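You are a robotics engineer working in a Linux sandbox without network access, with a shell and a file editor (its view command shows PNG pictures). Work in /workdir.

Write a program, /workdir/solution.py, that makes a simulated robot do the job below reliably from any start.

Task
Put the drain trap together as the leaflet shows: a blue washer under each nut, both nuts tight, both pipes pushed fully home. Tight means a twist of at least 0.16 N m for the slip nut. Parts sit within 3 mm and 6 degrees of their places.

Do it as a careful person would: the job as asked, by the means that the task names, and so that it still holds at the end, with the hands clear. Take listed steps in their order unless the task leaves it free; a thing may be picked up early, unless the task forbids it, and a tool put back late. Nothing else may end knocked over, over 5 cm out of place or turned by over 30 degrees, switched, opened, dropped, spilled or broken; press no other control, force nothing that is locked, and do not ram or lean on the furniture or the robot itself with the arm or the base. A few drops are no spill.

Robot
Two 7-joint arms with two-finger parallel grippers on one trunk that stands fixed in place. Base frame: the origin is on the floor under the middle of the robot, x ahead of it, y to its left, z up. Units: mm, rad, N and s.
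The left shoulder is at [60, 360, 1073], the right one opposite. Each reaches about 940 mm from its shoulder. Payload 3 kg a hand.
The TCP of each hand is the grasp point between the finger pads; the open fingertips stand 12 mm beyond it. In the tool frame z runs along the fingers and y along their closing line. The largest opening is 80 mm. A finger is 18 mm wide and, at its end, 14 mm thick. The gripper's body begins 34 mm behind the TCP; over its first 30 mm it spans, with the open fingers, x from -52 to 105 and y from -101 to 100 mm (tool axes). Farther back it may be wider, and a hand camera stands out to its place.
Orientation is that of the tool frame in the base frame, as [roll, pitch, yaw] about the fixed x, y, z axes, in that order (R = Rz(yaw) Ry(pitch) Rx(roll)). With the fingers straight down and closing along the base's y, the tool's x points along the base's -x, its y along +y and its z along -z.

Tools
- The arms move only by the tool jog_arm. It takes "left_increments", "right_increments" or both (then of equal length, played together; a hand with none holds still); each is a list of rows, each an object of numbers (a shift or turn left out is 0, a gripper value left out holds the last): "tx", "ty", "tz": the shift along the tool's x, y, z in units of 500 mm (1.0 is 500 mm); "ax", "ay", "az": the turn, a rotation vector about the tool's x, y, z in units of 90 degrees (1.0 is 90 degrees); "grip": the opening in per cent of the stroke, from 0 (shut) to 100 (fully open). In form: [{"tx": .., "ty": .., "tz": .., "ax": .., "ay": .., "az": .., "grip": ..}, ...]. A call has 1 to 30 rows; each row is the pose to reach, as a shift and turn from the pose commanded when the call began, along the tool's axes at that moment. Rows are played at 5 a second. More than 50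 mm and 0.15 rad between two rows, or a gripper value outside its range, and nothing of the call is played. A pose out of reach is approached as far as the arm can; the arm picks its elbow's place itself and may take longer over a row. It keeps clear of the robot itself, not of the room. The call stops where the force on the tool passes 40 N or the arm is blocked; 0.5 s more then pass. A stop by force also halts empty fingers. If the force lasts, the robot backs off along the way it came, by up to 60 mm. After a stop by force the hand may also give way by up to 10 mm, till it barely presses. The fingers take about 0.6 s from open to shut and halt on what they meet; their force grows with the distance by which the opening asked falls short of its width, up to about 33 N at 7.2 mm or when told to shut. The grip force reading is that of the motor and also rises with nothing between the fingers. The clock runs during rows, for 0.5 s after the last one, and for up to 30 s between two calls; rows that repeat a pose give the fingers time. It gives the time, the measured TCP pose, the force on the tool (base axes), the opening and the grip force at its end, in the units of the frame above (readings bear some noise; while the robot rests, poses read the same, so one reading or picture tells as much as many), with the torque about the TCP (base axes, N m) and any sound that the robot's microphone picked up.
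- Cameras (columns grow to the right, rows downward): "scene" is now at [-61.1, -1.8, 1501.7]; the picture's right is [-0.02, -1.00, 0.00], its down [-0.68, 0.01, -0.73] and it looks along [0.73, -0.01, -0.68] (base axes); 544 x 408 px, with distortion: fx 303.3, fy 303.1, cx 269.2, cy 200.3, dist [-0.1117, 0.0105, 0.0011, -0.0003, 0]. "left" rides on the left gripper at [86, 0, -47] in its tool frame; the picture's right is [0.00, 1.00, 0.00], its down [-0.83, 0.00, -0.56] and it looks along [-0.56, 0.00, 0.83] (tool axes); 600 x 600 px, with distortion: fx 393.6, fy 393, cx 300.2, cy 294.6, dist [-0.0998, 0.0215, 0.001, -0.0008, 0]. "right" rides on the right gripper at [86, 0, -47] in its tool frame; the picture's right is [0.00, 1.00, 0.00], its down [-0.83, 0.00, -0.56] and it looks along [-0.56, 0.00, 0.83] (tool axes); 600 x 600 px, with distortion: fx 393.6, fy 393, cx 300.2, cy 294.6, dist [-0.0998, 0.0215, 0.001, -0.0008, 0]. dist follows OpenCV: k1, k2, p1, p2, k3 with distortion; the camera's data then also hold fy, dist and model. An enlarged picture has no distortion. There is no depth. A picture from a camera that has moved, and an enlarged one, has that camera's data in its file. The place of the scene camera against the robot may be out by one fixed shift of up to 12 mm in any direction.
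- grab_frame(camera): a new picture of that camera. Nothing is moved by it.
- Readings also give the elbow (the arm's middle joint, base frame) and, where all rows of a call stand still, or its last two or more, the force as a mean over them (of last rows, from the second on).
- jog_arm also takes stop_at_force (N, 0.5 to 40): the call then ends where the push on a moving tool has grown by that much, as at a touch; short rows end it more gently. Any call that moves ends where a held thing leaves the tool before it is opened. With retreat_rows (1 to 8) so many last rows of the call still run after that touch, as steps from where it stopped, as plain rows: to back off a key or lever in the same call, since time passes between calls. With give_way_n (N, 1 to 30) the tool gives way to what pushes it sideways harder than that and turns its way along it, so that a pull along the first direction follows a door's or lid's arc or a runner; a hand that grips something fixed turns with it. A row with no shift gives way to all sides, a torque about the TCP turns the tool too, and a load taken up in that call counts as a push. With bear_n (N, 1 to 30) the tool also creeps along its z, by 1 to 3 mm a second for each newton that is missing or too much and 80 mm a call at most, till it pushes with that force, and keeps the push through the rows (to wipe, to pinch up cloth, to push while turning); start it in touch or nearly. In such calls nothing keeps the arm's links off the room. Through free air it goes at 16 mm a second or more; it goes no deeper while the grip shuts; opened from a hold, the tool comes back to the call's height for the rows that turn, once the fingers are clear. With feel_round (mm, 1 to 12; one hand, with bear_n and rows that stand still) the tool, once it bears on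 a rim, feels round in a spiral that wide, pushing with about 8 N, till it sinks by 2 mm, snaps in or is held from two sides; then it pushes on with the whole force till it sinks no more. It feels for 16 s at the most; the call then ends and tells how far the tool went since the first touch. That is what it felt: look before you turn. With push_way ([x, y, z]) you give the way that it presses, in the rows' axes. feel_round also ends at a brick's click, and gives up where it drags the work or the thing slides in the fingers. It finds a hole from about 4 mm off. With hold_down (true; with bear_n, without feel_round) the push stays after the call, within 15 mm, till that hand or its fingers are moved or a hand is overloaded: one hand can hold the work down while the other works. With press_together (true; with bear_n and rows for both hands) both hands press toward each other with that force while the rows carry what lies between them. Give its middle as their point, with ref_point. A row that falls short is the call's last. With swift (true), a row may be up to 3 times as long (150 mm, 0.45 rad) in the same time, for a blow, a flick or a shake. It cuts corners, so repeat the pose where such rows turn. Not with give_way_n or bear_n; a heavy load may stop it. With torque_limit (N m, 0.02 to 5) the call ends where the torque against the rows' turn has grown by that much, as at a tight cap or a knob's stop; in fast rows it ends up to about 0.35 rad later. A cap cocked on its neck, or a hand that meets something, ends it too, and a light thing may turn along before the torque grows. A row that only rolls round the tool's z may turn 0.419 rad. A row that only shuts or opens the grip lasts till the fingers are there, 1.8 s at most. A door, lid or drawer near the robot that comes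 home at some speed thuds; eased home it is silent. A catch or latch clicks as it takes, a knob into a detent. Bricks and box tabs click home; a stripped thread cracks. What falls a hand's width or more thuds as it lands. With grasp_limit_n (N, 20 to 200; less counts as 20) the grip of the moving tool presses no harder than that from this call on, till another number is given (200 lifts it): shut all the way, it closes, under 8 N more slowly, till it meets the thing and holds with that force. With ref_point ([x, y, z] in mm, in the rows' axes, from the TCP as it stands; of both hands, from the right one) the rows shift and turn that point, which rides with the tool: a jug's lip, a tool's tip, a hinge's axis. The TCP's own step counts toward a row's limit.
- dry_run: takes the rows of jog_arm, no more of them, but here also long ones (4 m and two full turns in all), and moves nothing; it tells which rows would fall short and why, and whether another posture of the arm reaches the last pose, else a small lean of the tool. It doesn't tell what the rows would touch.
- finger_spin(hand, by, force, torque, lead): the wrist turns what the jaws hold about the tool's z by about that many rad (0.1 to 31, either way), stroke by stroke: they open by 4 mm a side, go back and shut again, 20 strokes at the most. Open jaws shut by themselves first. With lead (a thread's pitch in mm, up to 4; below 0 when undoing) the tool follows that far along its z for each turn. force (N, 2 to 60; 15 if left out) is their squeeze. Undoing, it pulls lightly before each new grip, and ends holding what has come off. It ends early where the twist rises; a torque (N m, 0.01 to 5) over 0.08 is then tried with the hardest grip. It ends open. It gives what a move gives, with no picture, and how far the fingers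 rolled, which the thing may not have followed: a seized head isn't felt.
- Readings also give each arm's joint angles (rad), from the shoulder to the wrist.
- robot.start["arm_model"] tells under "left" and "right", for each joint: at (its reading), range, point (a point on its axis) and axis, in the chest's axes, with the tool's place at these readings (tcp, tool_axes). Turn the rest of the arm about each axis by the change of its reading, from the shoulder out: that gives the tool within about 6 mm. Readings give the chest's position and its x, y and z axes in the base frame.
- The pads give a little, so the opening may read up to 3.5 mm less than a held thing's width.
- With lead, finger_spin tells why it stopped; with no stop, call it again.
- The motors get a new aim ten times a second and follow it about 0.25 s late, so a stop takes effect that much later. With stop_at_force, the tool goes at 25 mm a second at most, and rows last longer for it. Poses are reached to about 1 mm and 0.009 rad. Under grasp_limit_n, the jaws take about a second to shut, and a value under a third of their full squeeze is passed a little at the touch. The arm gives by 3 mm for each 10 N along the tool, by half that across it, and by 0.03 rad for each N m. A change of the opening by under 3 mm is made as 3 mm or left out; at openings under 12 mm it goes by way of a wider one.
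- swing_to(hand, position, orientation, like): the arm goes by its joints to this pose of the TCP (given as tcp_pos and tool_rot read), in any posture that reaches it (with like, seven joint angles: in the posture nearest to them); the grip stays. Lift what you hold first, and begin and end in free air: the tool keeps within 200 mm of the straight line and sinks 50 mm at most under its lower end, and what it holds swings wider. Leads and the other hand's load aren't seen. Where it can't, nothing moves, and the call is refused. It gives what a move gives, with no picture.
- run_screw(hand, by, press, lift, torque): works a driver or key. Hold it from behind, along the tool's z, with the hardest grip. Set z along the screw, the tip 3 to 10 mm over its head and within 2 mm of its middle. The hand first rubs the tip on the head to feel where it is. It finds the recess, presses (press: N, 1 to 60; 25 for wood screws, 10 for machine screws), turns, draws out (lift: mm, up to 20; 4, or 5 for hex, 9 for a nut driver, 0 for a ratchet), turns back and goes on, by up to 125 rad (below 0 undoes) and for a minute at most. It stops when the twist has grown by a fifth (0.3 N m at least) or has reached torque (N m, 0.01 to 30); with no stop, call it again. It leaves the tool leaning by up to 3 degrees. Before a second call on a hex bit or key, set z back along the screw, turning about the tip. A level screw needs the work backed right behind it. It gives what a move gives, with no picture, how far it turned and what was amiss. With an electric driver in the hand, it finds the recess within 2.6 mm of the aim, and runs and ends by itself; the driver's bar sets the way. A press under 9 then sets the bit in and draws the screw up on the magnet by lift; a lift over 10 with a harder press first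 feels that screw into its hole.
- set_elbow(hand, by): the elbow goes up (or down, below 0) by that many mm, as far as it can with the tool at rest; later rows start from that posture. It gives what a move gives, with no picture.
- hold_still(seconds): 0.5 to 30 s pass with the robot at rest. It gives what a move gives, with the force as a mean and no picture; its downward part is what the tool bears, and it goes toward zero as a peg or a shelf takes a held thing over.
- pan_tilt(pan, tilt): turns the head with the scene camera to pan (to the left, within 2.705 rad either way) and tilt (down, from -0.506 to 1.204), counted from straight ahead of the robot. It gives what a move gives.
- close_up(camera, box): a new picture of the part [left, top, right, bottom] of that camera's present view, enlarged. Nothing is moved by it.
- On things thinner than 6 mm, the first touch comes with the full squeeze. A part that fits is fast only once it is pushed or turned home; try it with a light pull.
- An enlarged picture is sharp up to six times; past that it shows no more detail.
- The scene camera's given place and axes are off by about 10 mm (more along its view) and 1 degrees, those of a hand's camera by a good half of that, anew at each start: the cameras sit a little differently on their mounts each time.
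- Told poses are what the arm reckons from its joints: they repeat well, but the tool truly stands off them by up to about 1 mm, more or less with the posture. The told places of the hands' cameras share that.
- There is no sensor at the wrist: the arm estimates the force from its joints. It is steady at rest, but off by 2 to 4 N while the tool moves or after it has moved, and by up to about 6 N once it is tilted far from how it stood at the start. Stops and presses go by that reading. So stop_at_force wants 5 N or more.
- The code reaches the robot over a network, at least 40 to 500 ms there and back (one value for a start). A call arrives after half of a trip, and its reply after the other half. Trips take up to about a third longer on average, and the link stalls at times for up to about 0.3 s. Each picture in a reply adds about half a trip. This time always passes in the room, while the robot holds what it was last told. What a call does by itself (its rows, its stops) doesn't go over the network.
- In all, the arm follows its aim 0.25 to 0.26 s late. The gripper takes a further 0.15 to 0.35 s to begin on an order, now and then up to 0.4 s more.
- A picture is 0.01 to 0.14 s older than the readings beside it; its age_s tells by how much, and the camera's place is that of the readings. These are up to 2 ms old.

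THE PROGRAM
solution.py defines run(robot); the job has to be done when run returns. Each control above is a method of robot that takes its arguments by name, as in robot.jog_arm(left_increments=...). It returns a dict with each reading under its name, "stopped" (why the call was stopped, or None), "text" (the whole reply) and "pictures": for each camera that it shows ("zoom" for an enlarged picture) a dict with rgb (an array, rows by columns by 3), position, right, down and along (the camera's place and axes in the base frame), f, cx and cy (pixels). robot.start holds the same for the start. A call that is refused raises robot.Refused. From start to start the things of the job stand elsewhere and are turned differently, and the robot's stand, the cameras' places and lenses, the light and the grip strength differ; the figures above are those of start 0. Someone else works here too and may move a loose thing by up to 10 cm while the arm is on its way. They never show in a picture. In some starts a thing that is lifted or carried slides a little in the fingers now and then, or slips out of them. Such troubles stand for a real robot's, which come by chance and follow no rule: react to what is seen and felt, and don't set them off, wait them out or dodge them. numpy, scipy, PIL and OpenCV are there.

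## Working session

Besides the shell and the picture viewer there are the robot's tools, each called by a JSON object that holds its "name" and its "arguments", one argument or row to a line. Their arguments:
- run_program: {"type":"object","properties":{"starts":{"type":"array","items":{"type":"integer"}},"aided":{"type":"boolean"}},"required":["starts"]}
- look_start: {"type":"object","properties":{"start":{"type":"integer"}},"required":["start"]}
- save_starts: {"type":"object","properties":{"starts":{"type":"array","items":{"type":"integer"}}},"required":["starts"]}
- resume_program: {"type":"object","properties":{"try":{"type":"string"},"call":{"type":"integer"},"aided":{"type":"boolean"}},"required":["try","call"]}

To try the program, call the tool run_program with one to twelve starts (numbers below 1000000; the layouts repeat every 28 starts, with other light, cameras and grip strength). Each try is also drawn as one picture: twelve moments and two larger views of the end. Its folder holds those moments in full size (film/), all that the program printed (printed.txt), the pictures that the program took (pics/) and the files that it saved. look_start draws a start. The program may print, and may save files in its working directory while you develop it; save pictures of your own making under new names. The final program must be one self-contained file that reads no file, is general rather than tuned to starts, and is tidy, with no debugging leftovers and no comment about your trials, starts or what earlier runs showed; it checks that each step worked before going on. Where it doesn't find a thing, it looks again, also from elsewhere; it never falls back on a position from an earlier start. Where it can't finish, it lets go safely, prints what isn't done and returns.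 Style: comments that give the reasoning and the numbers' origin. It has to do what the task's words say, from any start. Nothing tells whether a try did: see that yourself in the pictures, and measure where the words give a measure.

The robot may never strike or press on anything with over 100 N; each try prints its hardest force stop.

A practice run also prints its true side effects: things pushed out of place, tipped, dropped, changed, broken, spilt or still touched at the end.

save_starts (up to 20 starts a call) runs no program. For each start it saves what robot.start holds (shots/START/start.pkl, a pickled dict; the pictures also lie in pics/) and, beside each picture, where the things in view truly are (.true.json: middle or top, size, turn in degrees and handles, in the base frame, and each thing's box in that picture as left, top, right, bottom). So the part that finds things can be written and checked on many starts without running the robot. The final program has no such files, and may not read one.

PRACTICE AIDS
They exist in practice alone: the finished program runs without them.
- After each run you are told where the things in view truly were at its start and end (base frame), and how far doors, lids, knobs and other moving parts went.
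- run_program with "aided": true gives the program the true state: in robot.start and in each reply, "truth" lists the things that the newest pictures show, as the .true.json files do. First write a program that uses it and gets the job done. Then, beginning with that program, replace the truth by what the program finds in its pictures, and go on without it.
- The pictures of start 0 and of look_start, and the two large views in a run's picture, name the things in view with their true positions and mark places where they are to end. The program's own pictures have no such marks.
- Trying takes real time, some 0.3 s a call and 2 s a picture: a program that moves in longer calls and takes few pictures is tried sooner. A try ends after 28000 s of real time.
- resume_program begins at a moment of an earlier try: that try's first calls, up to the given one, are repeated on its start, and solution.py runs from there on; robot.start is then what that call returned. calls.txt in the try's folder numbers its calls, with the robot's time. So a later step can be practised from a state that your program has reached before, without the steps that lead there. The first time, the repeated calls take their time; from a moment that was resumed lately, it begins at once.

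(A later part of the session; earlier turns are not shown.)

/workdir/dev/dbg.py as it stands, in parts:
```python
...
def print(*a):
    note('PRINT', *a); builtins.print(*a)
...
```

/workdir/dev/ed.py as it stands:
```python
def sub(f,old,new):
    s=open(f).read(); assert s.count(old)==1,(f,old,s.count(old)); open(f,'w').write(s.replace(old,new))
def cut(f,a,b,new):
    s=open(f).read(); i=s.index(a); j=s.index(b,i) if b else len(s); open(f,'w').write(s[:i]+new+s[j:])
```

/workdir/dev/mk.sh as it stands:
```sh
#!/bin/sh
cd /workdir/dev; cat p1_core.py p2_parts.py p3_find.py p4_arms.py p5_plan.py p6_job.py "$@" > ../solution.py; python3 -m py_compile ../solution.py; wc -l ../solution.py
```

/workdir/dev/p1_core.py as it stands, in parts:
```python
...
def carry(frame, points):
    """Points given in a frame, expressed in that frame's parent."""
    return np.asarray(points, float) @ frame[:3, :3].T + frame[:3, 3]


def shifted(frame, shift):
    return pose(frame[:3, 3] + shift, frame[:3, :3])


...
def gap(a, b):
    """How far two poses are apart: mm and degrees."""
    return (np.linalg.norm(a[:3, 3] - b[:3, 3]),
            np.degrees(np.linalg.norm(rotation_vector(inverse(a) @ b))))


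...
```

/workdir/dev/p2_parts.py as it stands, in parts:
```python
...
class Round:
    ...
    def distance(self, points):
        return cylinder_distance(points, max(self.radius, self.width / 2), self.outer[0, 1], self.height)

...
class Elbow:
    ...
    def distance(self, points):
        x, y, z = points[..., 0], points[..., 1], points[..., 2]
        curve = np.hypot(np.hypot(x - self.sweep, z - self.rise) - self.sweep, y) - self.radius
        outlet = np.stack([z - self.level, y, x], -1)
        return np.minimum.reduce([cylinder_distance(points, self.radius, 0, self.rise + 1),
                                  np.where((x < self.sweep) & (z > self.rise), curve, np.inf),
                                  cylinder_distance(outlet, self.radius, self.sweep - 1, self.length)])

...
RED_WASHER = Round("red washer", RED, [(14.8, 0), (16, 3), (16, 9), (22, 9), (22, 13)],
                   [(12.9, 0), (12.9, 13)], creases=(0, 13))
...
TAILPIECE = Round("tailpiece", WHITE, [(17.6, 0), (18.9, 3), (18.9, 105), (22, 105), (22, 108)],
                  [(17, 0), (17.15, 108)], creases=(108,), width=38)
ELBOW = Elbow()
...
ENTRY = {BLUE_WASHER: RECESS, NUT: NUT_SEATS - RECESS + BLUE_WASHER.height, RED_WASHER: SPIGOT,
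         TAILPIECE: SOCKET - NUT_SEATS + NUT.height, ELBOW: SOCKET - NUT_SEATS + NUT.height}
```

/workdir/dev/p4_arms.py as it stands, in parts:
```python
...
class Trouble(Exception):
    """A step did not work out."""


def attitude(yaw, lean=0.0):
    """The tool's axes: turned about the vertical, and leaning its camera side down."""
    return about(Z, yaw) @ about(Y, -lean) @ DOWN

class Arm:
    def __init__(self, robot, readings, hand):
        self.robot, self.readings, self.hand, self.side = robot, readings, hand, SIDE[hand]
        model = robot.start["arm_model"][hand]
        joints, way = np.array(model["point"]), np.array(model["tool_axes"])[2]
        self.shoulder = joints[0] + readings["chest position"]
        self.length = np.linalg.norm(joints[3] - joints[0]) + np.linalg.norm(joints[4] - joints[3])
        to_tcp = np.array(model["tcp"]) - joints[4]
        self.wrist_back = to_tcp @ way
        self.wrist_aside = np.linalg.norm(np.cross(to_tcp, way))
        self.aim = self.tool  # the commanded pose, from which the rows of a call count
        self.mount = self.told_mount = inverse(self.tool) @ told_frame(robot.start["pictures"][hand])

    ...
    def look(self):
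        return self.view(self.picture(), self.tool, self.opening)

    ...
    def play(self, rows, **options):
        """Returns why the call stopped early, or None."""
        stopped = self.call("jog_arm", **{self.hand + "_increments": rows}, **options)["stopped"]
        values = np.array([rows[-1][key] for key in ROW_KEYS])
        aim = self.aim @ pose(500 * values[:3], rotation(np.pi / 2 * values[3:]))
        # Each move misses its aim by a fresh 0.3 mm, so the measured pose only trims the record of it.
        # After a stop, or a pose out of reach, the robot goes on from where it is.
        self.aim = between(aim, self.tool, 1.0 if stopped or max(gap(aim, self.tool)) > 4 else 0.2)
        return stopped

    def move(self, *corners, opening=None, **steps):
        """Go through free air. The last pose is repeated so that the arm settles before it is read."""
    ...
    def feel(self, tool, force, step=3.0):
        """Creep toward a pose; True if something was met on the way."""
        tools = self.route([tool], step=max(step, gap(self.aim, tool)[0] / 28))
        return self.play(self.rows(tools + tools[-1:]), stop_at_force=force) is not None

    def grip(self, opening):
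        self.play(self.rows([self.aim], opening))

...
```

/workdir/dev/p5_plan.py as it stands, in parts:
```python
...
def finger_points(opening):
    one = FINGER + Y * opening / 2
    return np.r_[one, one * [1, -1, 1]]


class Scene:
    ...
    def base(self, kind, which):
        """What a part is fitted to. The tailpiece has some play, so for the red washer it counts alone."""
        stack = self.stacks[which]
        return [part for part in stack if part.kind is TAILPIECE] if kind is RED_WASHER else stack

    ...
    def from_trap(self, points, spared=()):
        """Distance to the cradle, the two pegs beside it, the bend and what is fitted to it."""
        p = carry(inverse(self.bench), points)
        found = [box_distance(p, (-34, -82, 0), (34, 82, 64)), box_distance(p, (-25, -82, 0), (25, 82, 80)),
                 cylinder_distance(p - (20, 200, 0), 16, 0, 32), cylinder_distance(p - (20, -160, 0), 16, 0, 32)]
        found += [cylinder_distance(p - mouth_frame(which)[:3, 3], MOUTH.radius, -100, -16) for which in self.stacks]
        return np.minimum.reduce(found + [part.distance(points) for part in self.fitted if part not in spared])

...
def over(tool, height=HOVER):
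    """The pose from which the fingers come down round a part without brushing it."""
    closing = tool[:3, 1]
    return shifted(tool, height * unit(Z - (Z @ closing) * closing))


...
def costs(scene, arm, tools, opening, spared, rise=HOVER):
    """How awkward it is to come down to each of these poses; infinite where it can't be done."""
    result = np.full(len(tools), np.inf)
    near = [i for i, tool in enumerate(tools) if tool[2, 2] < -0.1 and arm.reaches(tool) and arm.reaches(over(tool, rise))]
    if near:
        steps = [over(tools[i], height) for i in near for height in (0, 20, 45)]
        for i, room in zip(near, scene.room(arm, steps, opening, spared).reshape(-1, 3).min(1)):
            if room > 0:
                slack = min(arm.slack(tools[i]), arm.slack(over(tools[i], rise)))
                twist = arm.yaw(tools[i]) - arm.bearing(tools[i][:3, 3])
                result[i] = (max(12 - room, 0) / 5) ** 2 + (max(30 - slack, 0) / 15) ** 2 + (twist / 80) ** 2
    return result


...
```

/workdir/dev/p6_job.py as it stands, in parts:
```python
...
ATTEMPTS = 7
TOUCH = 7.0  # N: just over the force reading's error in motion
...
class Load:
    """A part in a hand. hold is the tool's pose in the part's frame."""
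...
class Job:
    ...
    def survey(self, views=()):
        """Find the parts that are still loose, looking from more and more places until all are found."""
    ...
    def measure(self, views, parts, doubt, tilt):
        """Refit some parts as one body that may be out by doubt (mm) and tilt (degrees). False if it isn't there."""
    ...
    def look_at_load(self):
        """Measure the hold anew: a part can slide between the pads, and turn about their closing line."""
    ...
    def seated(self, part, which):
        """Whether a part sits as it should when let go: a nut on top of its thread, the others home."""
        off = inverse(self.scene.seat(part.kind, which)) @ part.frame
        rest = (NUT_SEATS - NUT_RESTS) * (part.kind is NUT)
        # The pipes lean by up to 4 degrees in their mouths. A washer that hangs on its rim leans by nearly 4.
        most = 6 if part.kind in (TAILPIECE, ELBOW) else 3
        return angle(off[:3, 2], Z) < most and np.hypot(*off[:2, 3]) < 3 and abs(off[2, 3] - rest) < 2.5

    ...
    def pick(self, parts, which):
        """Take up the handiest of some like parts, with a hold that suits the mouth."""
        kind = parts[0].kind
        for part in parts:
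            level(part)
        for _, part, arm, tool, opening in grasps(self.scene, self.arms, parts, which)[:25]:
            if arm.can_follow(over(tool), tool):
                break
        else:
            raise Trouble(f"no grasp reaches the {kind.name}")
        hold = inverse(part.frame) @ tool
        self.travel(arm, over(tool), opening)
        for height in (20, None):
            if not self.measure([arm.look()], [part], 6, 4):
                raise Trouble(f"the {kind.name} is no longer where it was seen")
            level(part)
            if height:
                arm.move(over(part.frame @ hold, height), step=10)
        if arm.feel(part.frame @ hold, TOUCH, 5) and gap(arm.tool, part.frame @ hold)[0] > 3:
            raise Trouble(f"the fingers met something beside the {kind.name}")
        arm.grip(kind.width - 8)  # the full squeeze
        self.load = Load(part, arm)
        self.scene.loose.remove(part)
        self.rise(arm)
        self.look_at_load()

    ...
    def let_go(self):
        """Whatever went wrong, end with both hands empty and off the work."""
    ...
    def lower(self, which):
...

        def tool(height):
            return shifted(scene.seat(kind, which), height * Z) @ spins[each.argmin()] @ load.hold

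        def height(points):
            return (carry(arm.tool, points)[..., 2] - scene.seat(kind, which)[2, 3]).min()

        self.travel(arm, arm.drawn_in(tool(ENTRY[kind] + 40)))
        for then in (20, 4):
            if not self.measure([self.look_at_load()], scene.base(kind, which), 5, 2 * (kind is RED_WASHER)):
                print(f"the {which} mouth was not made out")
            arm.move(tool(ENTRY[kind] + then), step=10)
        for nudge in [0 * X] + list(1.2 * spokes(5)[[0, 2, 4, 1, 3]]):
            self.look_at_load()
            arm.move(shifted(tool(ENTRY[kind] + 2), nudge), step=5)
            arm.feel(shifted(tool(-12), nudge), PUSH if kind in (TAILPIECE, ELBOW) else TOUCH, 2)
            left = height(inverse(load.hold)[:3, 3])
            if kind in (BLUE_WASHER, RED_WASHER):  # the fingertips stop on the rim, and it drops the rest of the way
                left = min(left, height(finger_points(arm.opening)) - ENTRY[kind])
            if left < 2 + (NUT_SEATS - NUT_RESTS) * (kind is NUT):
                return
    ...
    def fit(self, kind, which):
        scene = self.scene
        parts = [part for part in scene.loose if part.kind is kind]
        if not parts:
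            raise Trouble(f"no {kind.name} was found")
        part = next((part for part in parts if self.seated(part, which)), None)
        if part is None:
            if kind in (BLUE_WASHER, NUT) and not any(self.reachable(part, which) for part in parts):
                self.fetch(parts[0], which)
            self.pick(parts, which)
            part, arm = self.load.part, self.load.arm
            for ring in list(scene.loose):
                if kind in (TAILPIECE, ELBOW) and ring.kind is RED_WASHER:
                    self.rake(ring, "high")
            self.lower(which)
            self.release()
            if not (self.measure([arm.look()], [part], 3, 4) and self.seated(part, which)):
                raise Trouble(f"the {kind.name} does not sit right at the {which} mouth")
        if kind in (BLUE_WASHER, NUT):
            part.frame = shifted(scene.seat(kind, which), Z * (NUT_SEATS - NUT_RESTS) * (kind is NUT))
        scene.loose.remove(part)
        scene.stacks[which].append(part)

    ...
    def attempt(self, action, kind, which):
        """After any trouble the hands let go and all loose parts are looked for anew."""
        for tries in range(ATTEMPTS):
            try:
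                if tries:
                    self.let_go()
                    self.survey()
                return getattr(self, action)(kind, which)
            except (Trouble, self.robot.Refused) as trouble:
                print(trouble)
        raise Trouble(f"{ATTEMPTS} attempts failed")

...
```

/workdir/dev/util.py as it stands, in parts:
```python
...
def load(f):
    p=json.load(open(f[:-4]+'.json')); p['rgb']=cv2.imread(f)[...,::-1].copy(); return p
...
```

```bash
cd /workdir/dev; python3 - <<'E'
exec(open('/workdir/dev/ed.py').read())
sub('p4_arms.py','''        self.aim = self.tool  # the commanded pose, from which the rows of a call count
''','''        self.aim, self.doubt = self.tool, 0.3  # the commanded pose, from which rows count, and its variance (mm²)
''')
cut('p4_arms.py','        # Each move misses its aim','        return stopped','''        if stopped or max(gap(aim, self.tool)) > 5:  # the robot goes on from where it is
            self.aim, self.doubt = self.tool, 0.3
        else:
            # Each move misses its aim by a fresh 0.3 mm, and the record's axes may be out by 0.005 rad:
            # after a long move the measured place says more about the aim, after a short one the record.
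            self.doubt += 0.01 + (0.005 * gap(aim, self.aim)[0]) ** 2
            trust = self.doubt / (self.doubt + 0.3 ** 2)
            self.aim, self.doubt = shifted(aim, trust * (self.tool - aim)[:3, 3]), self.doubt * (1 - trust)
''')
sub('p4_arms.py','''    """A step did not work out."""
''','''    """A step did not work out."""


class Askew(Trouble):
    """A part doesn't sit right, but all is still where it is believed to be."""
''')
sub('p6_job.py','''        if arm.feel(part.frame @ hold, TOUCH, 5) and gap(arm.tool, part.frame @ hold)[0] > 3:
            raise Trouble(f"the fingers met something beside the {kind.name}")
        arm.grip(kind.width - 8)  # the full squeeze
        self.load = Load(part, arm)
''','''        tool = part.frame @ hold
        for _ in range(16):  # on the trap, the fingers have to shut above what the part lies on
            if self.scene.from_trap(carry(tool, finger_points(kind.width - 2))).min() < 1:
                tool = shifted(tool, Z / 4)
        if arm.feel(tool, TOUCH, 5) and gap(arm.tool, tool)[0] > 3:
            raise Trouble(f"the fingers met something beside the {kind.name}")
        arm.grip(kind.width - 14)  # the full squeeze
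        self.load = Load(part, arm)
        if not self.load.held:
            raise Trouble(f"the fingers did not close on the {kind.name}")
''')
sub('p6_job.py','''        for then in (20, 4):
            if not self.measure([self.look_at_load()], scene.base(kind, which), 5, 2 * (kind is RED_WASHER)):
                print(f"the {which} mouth was not made out")
            arm.move(tool(ENTRY[kind] + then), step=10)
''','''        seen = False
        for then in (20, 4):
            seen |= self.measure([self.look_at_load()], scene.base(kind, which), 5, 2 * (kind is RED_WASHER))
            if then < 20 and not seen:
                raise Trouble(f"the {which} mouth does not look as it should")
            arm.move(tool(ENTRY[kind] + then), step=10)
''')
sub('p6_job.py','''        part = next((part for part in parts if self.seated(part, which)), None)
''','''        parts = [part for part in parts if scene.base(kind, which)[-1].distance(part.middle) < 25] or parts
        part = next((part for part in parts if self.seated(part, which)), None)
''')
sub('p6_job.py','''            if not (self.measure([arm.look()], [part], 3, 4) and self.seated(part, which)):
                raise Trouble(f"the {kind.name} does not sit right at the {which} mouth")
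''','''            if not self.measure([arm.look()], [part], 3, 4):
                raise Trouble(f"the {kind.name} did not stay at the {which} mouth")
            if not self.seated(part, which):
                raise Askew(f"the {kind.name} does not sit right at the {which} mouth")
''')
cut('p6_job.py','        """After any trouble','        raise Trouble(f"{ATTEMPTS}','''        """After a trouble the hands let go and all loose parts are looked for anew."""
        lost = False
        for _ in range(ATTEMPTS):
            try:
                if lost:
                    self.let_go()
                    self.survey()
                return getattr(self, action)(kind, which)
            except (Trouble, self.robot.Refused) as trouble:
                print(trouble)
                lost = not isinstance(trouble, Askew)
''')
sub('p6_job.py','''leans by nearly 4.
        most = 6 if part.kind in (TAILPIECE, ELBOW) else 3''','''leans by nearly 4.
        most = 6 if part.kind in (TAILPIECE, ELBOW) else 2.5''')
E
./mk.sh dbg.py; cd ..; cut -c1-220 runs/017_start1/log.txt | awk '/STEP.*fit tailpiece/,/END/' | grep -v "^ *TRUE slip"
```

```text
1591 ../solution.py
STEP 175 fit tailpiece high real 451
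  177 371.0 fit/pick/travel/move l  [741.2, 224.3, 898.9] y-10.7 t10.0 F [0.4, 1.4, 0.2] T [-0.23, 0.05, -0.07] E [294.9, 318.2, 1296.1] o 54.0 0.0  
    fit 58 view 42 tailpiece [742.39 224.88 757.66] d [ 0.28  0.45 -0.66] axis [0.08 0.06] yaw -0.7 share 0.97
  179 373.0 attempt/fit/pick/move l  [741.9, 224.9, 869.5] y-10.7 t10.0 F [0.0, 1.1, 0.0] T [0.01, 0.03, -0.04] E [307.0, 316.1, 1281.9] o 54.0 0.1  
    fit 59 view 43 tailpiece [742.27 224.83 757.96] d [-0.19 -0.11  0.3 ] axis [0.08 0.08] yaw -0.7 share 0.94
  181 375.0 attempt/fit/pick/feel l {'stop_at_force': 7.0} [742.0, 224.7, 849.2] y-10.7 t10.0 F [0.3, 1.0, 0.3] T [-0.14, 0.09, -0.12] E [314.0, 314.9, 1272.9] o 54.0 0.0  
  182 376.9 attempt/fit/pick/grip l  [742.0, 224.8, 849.3] y-10.8 t9.9 F [0.5, 0.9, 0.0] T [-0.09, 0.11, -0.16] E [314.0, 313.0, 1273.2] o 37.1 26.0  
  183 378.6 fit/pick/rise/move l  [741.2, 224.6, 899.3] y-10.8 t9.9 F [0.0, 1.0, -2.0] T [-0.06, 0.05, -0.21] E [294.9, 316.9, 1296.2] o 37.1 25.8  
      TRUE flanged tailpiece [742.0, 225.0, 862.0] yaw 0.0 tilt 0 [808.0, 916.0]
    fit 60 view 44 tailpiece [741.76 224.42 807.46] d [ 0.21 -0.28 -0.49] axis [-0.    0.08] yaw -0.7 share 0.96
    fit 61 view 44 tailpiece [741.76 224.42 807.46] d [ 0.22 -0.28 -0.5 ] axis [0.   0.08] yaw -0.7 share 0.96
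  185 390.6 fit/lower/travel/move l  [791.2, 110.3, 1046.2] y-19.6 t10.0 F [0.0, 0.6, -0.7] T [-0.17, 0.05, -0.23] E [308.1, 283.1, 1272.0] o 37.1 26.4  
      TRUE flanged tailpiece [792.0, 110.0, 1009.0] yaw -9.0 tilt 0 [955.0, 1063.0]
    fit 62 view 45 tailpiece [791.95 110.18 954.35] d [ 0.08 -0.   -0.02] axis [-0.11 -0.03] yaw -9.6 share 0.93
    fit 63 view 45 tailpiece [766.52 119.38 952.03] d [-25.35   9.2   -2.33] axis [19.38 -7.15] yaw -8.7 share 0.46
    fit 64 view 45 mouth+blue_washer+slip_nut [793.28 109.82 905.95] d [ 0.82 -0.23  0.32] axis [0. 0.] yaw 0.1 share 0.62
  187 392.4 attempt/fit/lower/move l  [792.4, 110.2, 1026.1] y-19.6 t10.0 F [-0.3, 0.1, 0.1] T [-0.05, -0.01, -0.02] E [311.1, 283.0, 1267.8] o 37.1 25.7  
      TRUE flanged tailpiece [794.0, 110.0, 989.0] yaw -9.0 tilt 0 [935.0, 1043.0]
    fit 65 view 46 tailpiece [793.04 110.08 934.22] d [-0.1   0.01 -0.03] axis [-0.04 -0.04] yaw -9.6 share 0.92
    fit 66 view 46 tailpiece [781.21 114.75 931.51] d [-11.94   4.68  -2.74] axis [10.21 -4.15] yaw -9.3 share 0.47
    fit 67 view 46 mouth+blue_washer+slip_nut [793.   109.83 906.36] d [-0.28  0.    0.41] axis [0. 0.] yaw 0.1 share 0.65
  189 394.3 attempt/fit/lower/move l  [792.5, 110.1, 1010.8] y-20.2 t10.0 F [0.0, 1.4, 0.5] T [-0.2, 0.02, 0.01] E [312.9, 283.0, 1265.1] o 37.1 25.5  
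      TRUE flanged tailpiece [794.0, 110.0, 973.0] yaw -9.0 tilt 0 [919.0, 1028.0]
    fit 68 view 47 tailpiece [793.16 109.91 918.96] d [-0.03  0.05  0.03] axis [-0.11  0.02] yaw -10.1 share 0.92
    fit 69 view 47 tailpiece [788.09 112.36 917.07] d [-5.11  2.5  -1.86] axis [ 5.07 -2.17] yaw -10.0 share 0.46
  191 395.9 attempt/fit/lower/move l  [792.5, 110.0, 1008.8] y-20.2 t10.0 F [-0.2, 1.3, 0.7] T [-0.22, 0.0, -0.01] E [313.0, 282.9, 1263.8] o 37.1 25.9  
      TRUE flanged tailpiece [794.0, 110.0, 971.0] yaw -9.0 tilt 0 [917.0, 1025.0]
  192 401.8 attempt/fit/lower/feel l {'stop_at_force': 11.0} [793.1, 110.5, 967.3] y-20.2 t10.0 F [-0.5, 1.1, 0.9] T [-0.29, 0.13, -0.03] E [319.9, 280.8, 1254.0] o 37.1 25.7 STOP stopped in row 26 (left hand): the force
      TRUE flanged tailpiece [794.0, 111.0, 930.0] yaw -9.0 tilt 0 [876.0, 984.0]
  193 403.0 attempt/fit/release/grip l  [792.5, 109.7, 966.8] y-20.2 t10.0 F [-1.0, 1.2, -0.2] T [-0.25, 0.11, -0.06] E [320.2, 281.1, 1254.9] o 52.1 0.2  
  194 404.6 fit/release/rise/move l  [791.8, 109.8, 1016.8] y-20.2 t10.0 F [0.1, 0.8, -0.2] T [-0.12, 0.09, -0.04] E [312.0, 282.9, 1266.2] o 52.1 0.1  
    fit 70 view 48 tailpiece [793.25 110.33 875.82] d [-0.52  0.02  0.37] axis [0.04 0.14] yaw -10.1 share 0.91
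SEAT True tailpiece high [-0.5   0.24 -0.14] tilt 0.1
STEP 195 fit outlet elbow low real 498
  197 410.2 pick/travel/park/move l  [458.7, 428.7, 1113.2] y0.2 t0.1 F [-0.8, -0.4, -0.3] T [0.01, -0.08, 0.0] E [-11.8, 368.0, 1392.1] o 80.0 0.1  
  198 415.3 fit/pick/travel/move r  [803.2, -157.5, 905.9] y91.0 t20.2 F [0.1, 0.3, -1.0] T [0.08, -0.01, -0.16] E [336.1, -314.1, 1242.0] o 54.0 0.1  
      TRUE small soap bottle [938.0, -565.0, 799.0] yaw -90.0 tilt 0 [740.0, 858.0]
    fit 71 view 49 outlet_elbow [812.98 -92.3  758.95] d [ 1.7   1.35 -0.06] axis [-0.08 -3.67] yaw -89.9 share 0.93
  200 417.2 attempt/fit/pick/move r  [808.1, -157.6, 875.2] y91.1 t21.5 F [-0.1, 0.9, 0.5] T [-0.27, -0.11, -0.08] E [346.0, -315.1, 1224.9] o 54.0 0.0  
    fit 72 view 50 outlet_elbow [812.29 -92.59 758.57] d [-0.7  -0.29 -0.39] axis [ 0.26 -3.57] yaw -89.9 share 0.87
  202 419.4 attempt/fit/pick/feel r {'stop_at_force': 7.0} [811.0, -158.3, 854.8] y91.0 t21.2 F [-1.0, 0.6, -0.6] T [0.09, -0.14, -0.04] E [352.9, -315.0, 1210.9] o 54.0 0.0  
  203 421.3 attempt/fit/pick/grip r  [811.1, -158.3, 855.0] y91.0 t21.2 F [-1.2, 0.5, -0.5] T [0.09, -0.15, -0.04] E [352.9, -315.0, 1210.9] o 36.4 25.6  
      TRUE outlet elbow [812.0, -135.0, 815.0] yaw -90.0 tilt 3 [753.0, 876.0]
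  204 422.9 fit/pick/rise/move r  [803.0, -158.2, 904.7] y91.2 t21.2 F [-1.4, 0.9, -0.4] T [0.06, 0.14, -0.11] E [336.0, -317.9, 1242.2] o 36.4 25.6  
      TRUE outlet elbow [804.0, -135.0, 864.0] yaw -90.0 tilt 3 [803.0, 925.0]
    fit 73 view 51 outlet_elbow [804.76 -94.31 806.38] d [ 0.72 -1.73 -1.82] axis [-1.12 -2.2 ] yaw -89.4 share 0.83
    fit 74 view 51 outlet_elbow [804.52 -93.32 805.03] d [ 0.48 -0.74 -3.18] axis [ 0.6  -1.21] yaw -90.3 share 0.59
  207 432.9 fit/rake/travel/move r  [869.2, -36.9, 875.1] y103.9 t46.5 F [-1.3, 1.7, -0.6] T [-0.04, 0.03, -0.19] E [374.0, -294.0, 1134.9] o 36.4 26.3  
      TRUE outlet elbow [881.0, -3.0, 845.0] yaw -77.0 tilt 30 [772.0, 918.0]
      TRUE outlet elbow [880.0, -3.0, 844.0] yaw -77.0 tilt 30 [771.0, 917.0]
    fit 75 view 52 outlet_elbow [894.53  51.93 802.82] d [ 0.34 -0.01  0.07] axis [-22.61 -18.38] yaw -75.7 share 0.96
    fit 76 view 52 outlet_elbow [893.89  55.7  800.44] d [-0.3   3.76 -2.31] axis [-17.64 -17.43] yaw -80.7 share 0.60
    fit 77 view 52 red_washer [888.24  45.63 757.58] d [ 1.35  1.44 -0.92] axis [0. 0.] yaw 0.6 share 0.82
  209 434.7 attempt/fit/rake/move r  [871.0, -36.6, 858.9] y103.1 t46.1 F [-1.1, 2.1, -0.5] T [-0.16, -0.03, -0.14] E [375.9, -291.0, 1121.1] o 36.4 25.2  
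      TRUE outlet elbow [882.0, -3.0, 829.0] yaw -77.0 tilt 29 [755.0, 902.0]
  210 436.8 attempt/fit/rake/feel r {'stop_at_force': 7.0} [871.2, -36.0, 847.6] y103.1 t46.2 F [-0.5, 0.8, 0.3] T [-0.14, -0.1, -0.05] E [376.0, -289.1, 1112.0] o 36.4 25.8  
      TRUE outlet elbow [882.0, -2.0, 817.0] yaw -77.0 tilt 29 [744.0, 891.0]
      TRUE flange washer [887.0, 45.0, 765.0] yaw 177.0 tilt 0 [758.0, 771.0]
  211 444.4 attempt/fit/rake/feel r {'stop_at_force': 11.0} [870.9, -200.9, 847.6] y103.1 t46.2 F [-0.1, 1.2, 0.0] T [-0.15, 0.24, -0.03] E [374.1, -388.0, 1157.9] o 36.4 25.5  
      TRUE outlet elbow [882.0, -167.0, 817.0] yaw -77.0 tilt 29 [744.0, 891.0]
      TRUE flange washer [890.0, -117.0, 764.0] yaw 177.0 tilt 0 [758.0, 771.0]
  212 446.0 attempt/fit/rake/move r  [870.9, -201.1, 877.6] y103.1 t46.2 F [0.0, 1.6, -0.5] T [-0.19, 0.12, -0.19] E [368.1, -388.9, 1177.0] o 36.4 25.8  
      TRUE outlet elbow [882.0, -167.0, 847.0] yaw -77.0 tilt 29 [774.0, 921.0]
    fit 78 view 53 outlet_elbow [ 894.9  -111.94  805.33] d [-0.78  0.22  0.07] axis [-21.14 -18.54] yaw -76.6 share 0.74
    fit 79 view 53 outlet_elbow [ 895.67 -106.84  802.98] d [-0.01  5.32 -2.28] axis [-18.81 -17.72] yaw -79.6 share 0.54
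    fit 80 view 53 red_washer [ 889.75 -115.75  757.  ] d [-0.14  1.62 -0.54] axis [0. 0.] yaw 0.6 share 0.84
  214 450.2 fit/lower/travel/move r  [791.8, -40.3, 1024.4] y90.7 t18.6 F [-1.4, 1.1, -1.6] T [0.18, -0.19, -0.05] E [320.8, -275.9, 1250.0] o 36.4 25.2  
      TRUE outlet elbow [792.0, -19.0, 983.0] yaw -90.0 tilt 1 [924.0, 1042.0]
    fit 81 view 54 outlet_elbow [791.36  19.96 923.55] d [-0.42  0.03 -0.25] axis [1.46 0.04] yaw -91.0 share 0.89
    fit 82 view 54 outlet_elbow [791.05  15.68 919.23] d [-0.73 -4.25 -4.57] axis [1.06 2.76] yaw -90.3 share 0.80
    fit 83 view 54 mouth+blue_washer+slip_nut [792.9   20.56 875.82] d [0.87 0.4  0.18] axis [0. 0.] yaw 0.1 share 0.63
  216 452.1 attempt/fit/lower/move r  [791.8, -39.2, 1006.1] y91.8 t19.4 F [-0.1, 0.3, -0.1] T [0.05, 0.03, -0.12] E [320.8, -275.9, 1250.0] o 36.4 24.8  
      TRUE outlet elbow [793.0, -17.0, 964.0] yaw -90.0 tilt 1 [906.0, 1023.0]
    fit 84 view 55 outlet_elbow [793.41  20.92 905.25] d [ 0.25 -0.28 -0.09] axis [-1.19  0.05] yaw -89.1 share 0.93
    fit 85 view 55 outlet_elbow [792.77  25.03 901.52] d [-0.39  3.84 -3.81] axis [2.68 0.52] yaw -92.8 share 0.58
    fit 86 view 55 mouth+blue_washer+slip_nut [792.93  20.36 876.39] d [ 0.03 -0.2   0.57] axis [0. 0.] yaw 0.1 share 0.62
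  218 454.1 attempt/fit/lower/move r  [792.8, -39.4, 990.1] y90.8 t18.7 F [-1.0, 2.2, -0.7] T [-0.07, -0.15, -0.12] E [325.8, -275.1, 1243.0] o 36.4 25.2  
      TRUE outlet elbow [793.0, -18.0, 949.0] yaw -90.0 tilt 1 [890.0, 1007.0]
      TRUE outlet elbow [794.0, -18.0, 948.0] yaw -90.0 tilt 1 [890.0, 1007.0]
    fit 87 view 56 outlet_elbow [793.44  20.37 889.04] d [ 0.15 -0.03 -0.01] axis [-0.36  0.23] yaw -89.8 share 0.92
    fit 88 view 56 outlet_elbow [792.83  15.22 883.73] d [-0.47 -5.18 -5.32] axis [0.87 3.58] yaw -90.6 share 0.86
  220 455.7 attempt/fit/lower/move r  [792.8, -39.8, 988.0] y90.7 t18.9 F [-0.4, 2.1, -0.8] T [0.17, 0.0, -0.09] E [327.1, -275.0, 1241.2] o 36.4 25.9  
      TRUE outlet elbow [793.0, -18.0, 946.0] yaw -90.0 tilt 1 [887.0, 1006.0]
  221 462.0 attempt/fit/lower/feel r {'stop_at_force': 11.0} [794.0, -42.6, 943.1] y90.5 t19.2 F [-0.2, 1.5, 1.0] T [-0.01, -0.03, -0.05] E [333.0, -270.9, 1229.1] o 36.5 24.9 STOP stopped in row 28 (right hand): the for
      TRUE flanged tailpiece [794.0, 109.0, 931.0] yaw -9.0 tilt 1 [876.0, 985.0]
      TRUE outlet elbow [794.0, -20.0, 903.0] yaw -90.0 tilt 3 [842.0, 963.0]
  222 463.3 attempt/fit/release/grip r  [794.0, -42.5, 943.1] y90.6 t19.2 F [-0.2, 1.7, 0.4] T [-0.05, -0.04, -0.06] E [333.0, -270.9, 1229.1] o 46.5 0.1  
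      TRUE outlet elbow [794.0, -20.0, 902.0] yaw -90.0 tilt 4 [840.0, 965.0]
  223 465.0 fit/release/rise/move r  [786.9, -42.2, 992.6] y90.6 t19.2 F [0.2, 1.4, 0.3] T [0.06, -0.02, -0.01] E [320.0, -274.9, 1252.0] o 46.5 0.0  
    fit 89 view 57 outlet_elbow [794.74  19.32 844.6 ] d [0.12 1.05 1.9 ] axis [-0.37 -2.37] yaw -90.5 share 0.82
SEAT True outlet elbow low [ 1.05  1.81 -1.39] tilt 2.4
STEP 224 fit red washer high real 561
  226 471.8 fit/pick/travel/move r  [887.9, -116.0, 826.4] y20.6 t25.1 F [-0.6, 1.2, 0.3] T [-0.11, 0.01, 0.02] E [368.9, -259.1, 1105.0] o 60.5 0.1  
      TRUE outlet elbow [789.0, -20.0, 903.0] yaw -95.0 tilt 4 [841.0, 964.0]
    fit 90 view 58 red_washer [ 890.18 -116.35  757.31] d [ 0.43 -0.6   0.3 ] axis [-0.57 -0.1 ] yaw 0.6 share 0.91
  228 473.5 attempt/fit/pick/move r  [888.4, -117.1, 797.2] y20.6 t25.1 F [-1.3, 0.4, -1.4] T [0.22, -0.04, -0.08] E [371.1, -261.0, 1079.1] o 60.5 0.1  
    fit 91 view 59 red_washer [ 889.71 -116.83  757.21] d [-0.41 -0.47 -0.1 ] axis [-0.11  0.09] yaw 0.6 share 0.68
  230 475.6 attempt/fit/pick/feel r {'stop_at_force': 7.0} [887.9, -117.2, 776.5] y20.6 t25.0 F [-1.1, 0.9, -0.1] T [-0.12, 0.06, -0.15] E [370.9, -262.0, 1059.9] o 60.5 0.1  
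  231 477.0 attempt/fit/pick/grip r  [888.0, -117.2, 776.6] y20.6 t25.1 F [-1.0, 0.9, -0.1] T [-0.12, 0.07, -0.14] E [370.9, -262.0, 1059.9] o 43.2 25.6  
      TRUE outlet elbow [789.0, -20.0, 902.0] yaw -95.0 tilt 4 [841.0, 964.0]
  232 478.6 fit/pick/rise/move r  [887.7, -117.5, 827.2] y20.6 t25.0 F [-1.4, 1.0, -0.5] T [-0.01, -0.07, -0.21] E [369.1, -260.0, 1107.0] o 43.2 25.4  
      TRUE flange washer [889.0, -117.0, 815.0] yaw 177.0 tilt 0 [808.0, 821.0]
      TRUE flange washer [889.0, -118.0, 815.0] yaw 177.0 tilt 0 [808.0, 821.0]
    fit 92 view 60 red_washer [ 889.94 -116.85  807.89] d [0.57 0.3  0.08] axis [0.08 0.01] yaw 0.6 share 0.69
    fit 93 view 60 red_washer [ 895.13 -115.09  804.17] d [ 5.76  2.06 -3.64] axis [16.12  4.83] yaw -0.3 share 0.56
  234 483.2 fit/lower/travel/move r  [791.5, 110.1, 1043.0] y30.0 t24.8 F [-1.6, 1.2, -1.2] T [-0.05, -0.31, -0.16] E [317.0, -185.2, 1174.0] o 43.2 25.2  
      TRUE outlet elbow [788.0, -20.0, 903.0] yaw -95.0 tilt 4 [841.0, 965.0]
      TRUE flange washer [793.0, 110.0, 1031.0] yaw -174.0 tilt 0 [1024.0, 1038.0]
    fit 94 view 61 red_washer [ 793.6   111.14 1023.66] d [ 0.05  0.06 -0.02] axis [0.1  0.01] yaw 10.0 share 0.71
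    fit 95 view 61 red_washer [ 798.95  114.18 1019.79] d [ 5.4   3.1  -3.89] axis [15.64  7.47] yaw 9.0 share 0.57
    fit 96 view 61 tailpiece [792.8  111.27 875.86] d [-0.45  0.94  0.04] axis [ 0.22 -0.02] yaw -10.1 share 0.87
  236 485.0 attempt/fit/lower/move r  [791.6, 110.0, 1023.1] y30.0 t24.9 F [-1.0, 1.6, -0.8] T [-0.14, -0.05, -0.18] E [316.1, -184.2, 1175.0] o 43.2 25.7  
      TRUE flange washer [793.0, 110.0, 1011.0] yaw -174.0 tilt 0 [1004.0, 1018.0]
    fit 97 view 62 red_washer [ 793.78  111.1  1003.75] d [ 0.07  0.05 -0.01] axis [ 0.01 -0.04] yaw 10.0 share 0.72
    fit 98 view 62 red_washer [ 793.1   111.61 1000.91] d [-0.62  0.57 -2.85] axis [13.31  7.5 ] yaw 9.3 share 0.52
    fit 99 view 62 tailpiece [792.99 111.   875.68] d [ 0.2  -0.27 -0.18] axis [ 0.12 -0.03] yaw -10.1 share 0.84
  238 486.9 attempt/fit/lower/move r  [790.7, 109.9, 1007.1] y30.0 t24.9 F [-0.3, 1.7, 0.2] T [-0.24, 0.1, 0.01] E [315.0, -183.9, 1175.9] o 43.2 25.1  
      TRUE flange washer [792.0, 110.0, 995.0] yaw -174.0 tilt 0 [989.0, 1002.0]
    fit 100 view 63 red_washer [792.79 110.94 987.75] d [-0.1  -0.04 -0.  ] axis [-0.06 -0.  ] yaw 9.9 share 0.74
    fit 101 view 63 red_washer [797.9  113.64 985.45] d [ 5.01  2.66 -2.3 ] axis [3.77 1.72] yaw 9.9 share 0.70
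  240 488.5 attempt/fit/lower/move r  [791.5, 110.0, 1005.0] y30.0 t24.8 F [-1.1, 1.1, 0.3] T [-0.18, 0.1, 0.11] E [316.0, -184.1, 1174.0] o 43.2 26.1  
      TRUE flange washer [793.0, 110.0, 993.0] yaw -174.0 tilt 0 [986.0, 999.0]
  241 491.2 attempt/fit/lower/feel r {'stop_at_force': 7.0} [791.4, 110.3, 993.6] y29.9 t24.9 F [-0.3, 1.0, 1.3] T [-0.06, -0.16, -0.14] E [316.2, -183.1, 1173.1] o 43.2 26.0 STOP stopped in row 10 (right hand): the forc
      TRUE flanged tailpiece [793.0, 111.0, 930.0] yaw -12.0 tilt 0 [876.0, 984.0]
      TRUE flange washer [793.0, 110.0, 982.0] yaw -174.0 tilt 0 [975.0, 988.0]
  242 492.4 attempt/fit/release/grip r  [791.3, 110.3, 993.5] y29.9 t24.9 F [-0.6, 0.9, 0.4] T [-0.05, -0.14, -0.14] E [316.2, -183.1, 1173.1] o 52.3 0.1  
  243 494.1 fit/release/rise/move r  [791.2, 109.2, 1043.4] y29.9 t24.9 F [-0.2, 0.5, -0.4] T [-0.12, 0.1, -0.1] E [317.2, -186.0, 1176.1] o 52.3 0.0  
    fit 102 view 64 red_washer [792.29 110.92 974.46] d [-1.16 -0.49  0.21] axis [ 0.04 -0.02] yaw 9.9 share 0.98
SEAT True red washer high [-0.89 -0.19 -0.22] tilt 0.1
STEP 244 align outlet elbow low real 589
  245 498.3 attempt/align/travel/move r  [793.2, -45.7, 993.1] y89.3 t17.2 F [0.3, 0.9, 0.2] T [0.11, 0.07, -0.07] E [342.8, -273.2, 1212.1] o 62.1 0.1  
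    fit 103 view 65 outlet_elbow [792.15  18.35 844.48] d [-0.99 -0.81 -1.61] axis [-0.77 -1.54] yaw -95.0 share 0.74
  247 500.5 _attempt2/attempt/align/move r  [785.1, -45.5, 973.7] y84.9 t16.3 F [-1.0, 0.8, -0.7] T [0.01, -0.01, -0.13] E [335.1, -272.9, 1225.9] o 62.1 0.0  
  248 502.8 _attempt2/attempt/align/feel r {'stop_at_force': 7.0} [785.0, -45.2, 943.6] y85.0 t16.3 F [-1.0, 0.5, 1.0] T [-0.05, 0.07, -0.08] E [338.9, -272.2, 1217.9] o 62.1 0.1  
  249 504.0 _attempt2/attempt/align/grip r  [785.0, -45.2, 943.7] y85.0 t16.3 F [-1.1, 0.6, 1.0] T [-0.08, 0.08, -0.06] E [338.9, -272.2, 1217.9] o 37.1 13.2  
  250 505.3 _attempt2/attempt/align/move r  [791.1, -46.0, 943.4] y90.1 t16.6 F [-0.5, 0.6, 0.6] T [-0.07, 0.03, -0.3] E [345.9, -272.9, 1203.9] o 37.1 11.9  
      TRUE outlet elbow [792.0, -20.0, 902.0] yaw -90.0 tilt 4 [840.0, 964.0]
      TRUE flange washer [792.0, 110.0, 982.0] yaw -173.0 tilt 0 [975.0, 988.0]
  251 506.5 _attempt2/attempt/align/grip r  [791.1, -46.0, 943.3] y90.1 t16.6 F [-0.6, 0.7, 0.1] T [-0.09, 0.08, -0.3] E [345.9, -272.9, 1203.9] o 62.1 0.0  
      TRUE flange washer [792.0, 111.0, 982.0] yaw -173.0 tilt 0 [975.0, 988.0]
  252 508.2 attempt/align/rise/move r  [791.2, -45.7, 993.4] y90.1 t16.6 F [0.6, 0.8, 0.1] T [-0.03, 0.02, 0.07] E [340.8, -273.9, 1214.9] o 62.1 0.1  
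    fit 104 view 66 outlet_elbow [792.39  19.23 844.56] d [0.06 0.94 0.08] axis [-0.31 -2.2 ] yaw -90.5 share 0.84
  254 510.3 let_go/grip r  [791.3, -45.8, 993.4] y90.1 t16.6 F [0.6, 0.7, 0.1] T [0.0, 0.02, 0.07] E [340.8, -273.9, 1214.9] o 72.2 0.0  
  255 511.9 let_go/rise/move r  [790.3, -45.8, 1043.0] y90.1 t16.6 F [0.3, 0.4, -0.3] T [-0.01, 0.09, 0.07] E [339.0, -273.1, 1219.1] o 72.2 0.0  
  256 517.0 park/move r  [460.4, -430.4, 1112.8] y0.0 t0.0 F [-1.0, 0.7, 0.1] T [0.13, 0.17, -0.11] E [-9.2, -366.2, 1392.1] o 80.0 0.0  
PRINT The trap is together.
END real 606 cpu 67
```

```bash
cd /workdir/dev; python3 - <<'E'
exec(open('/workdir/dev/ed.py').read())
sub('p5_plan.py','''        steps = [over(tools[i], height) for i in near for height in (0, 20, 45)]
        for i, room in zip(near, scene.room(arm, steps, opening, spared).reshape(-1, 3).min(1)):
''','''        steps = [over(tools[i], height) for i in near for height in range(0, 160, 25)]  # the outlet overhangs
        for i, room in zip(near, scene.room(arm, steps, opening, spared).reshape(len(near), -1).min(1)):
''')
E
./mk.sh dbg.py
```

```text
1591 ../solution.py
```

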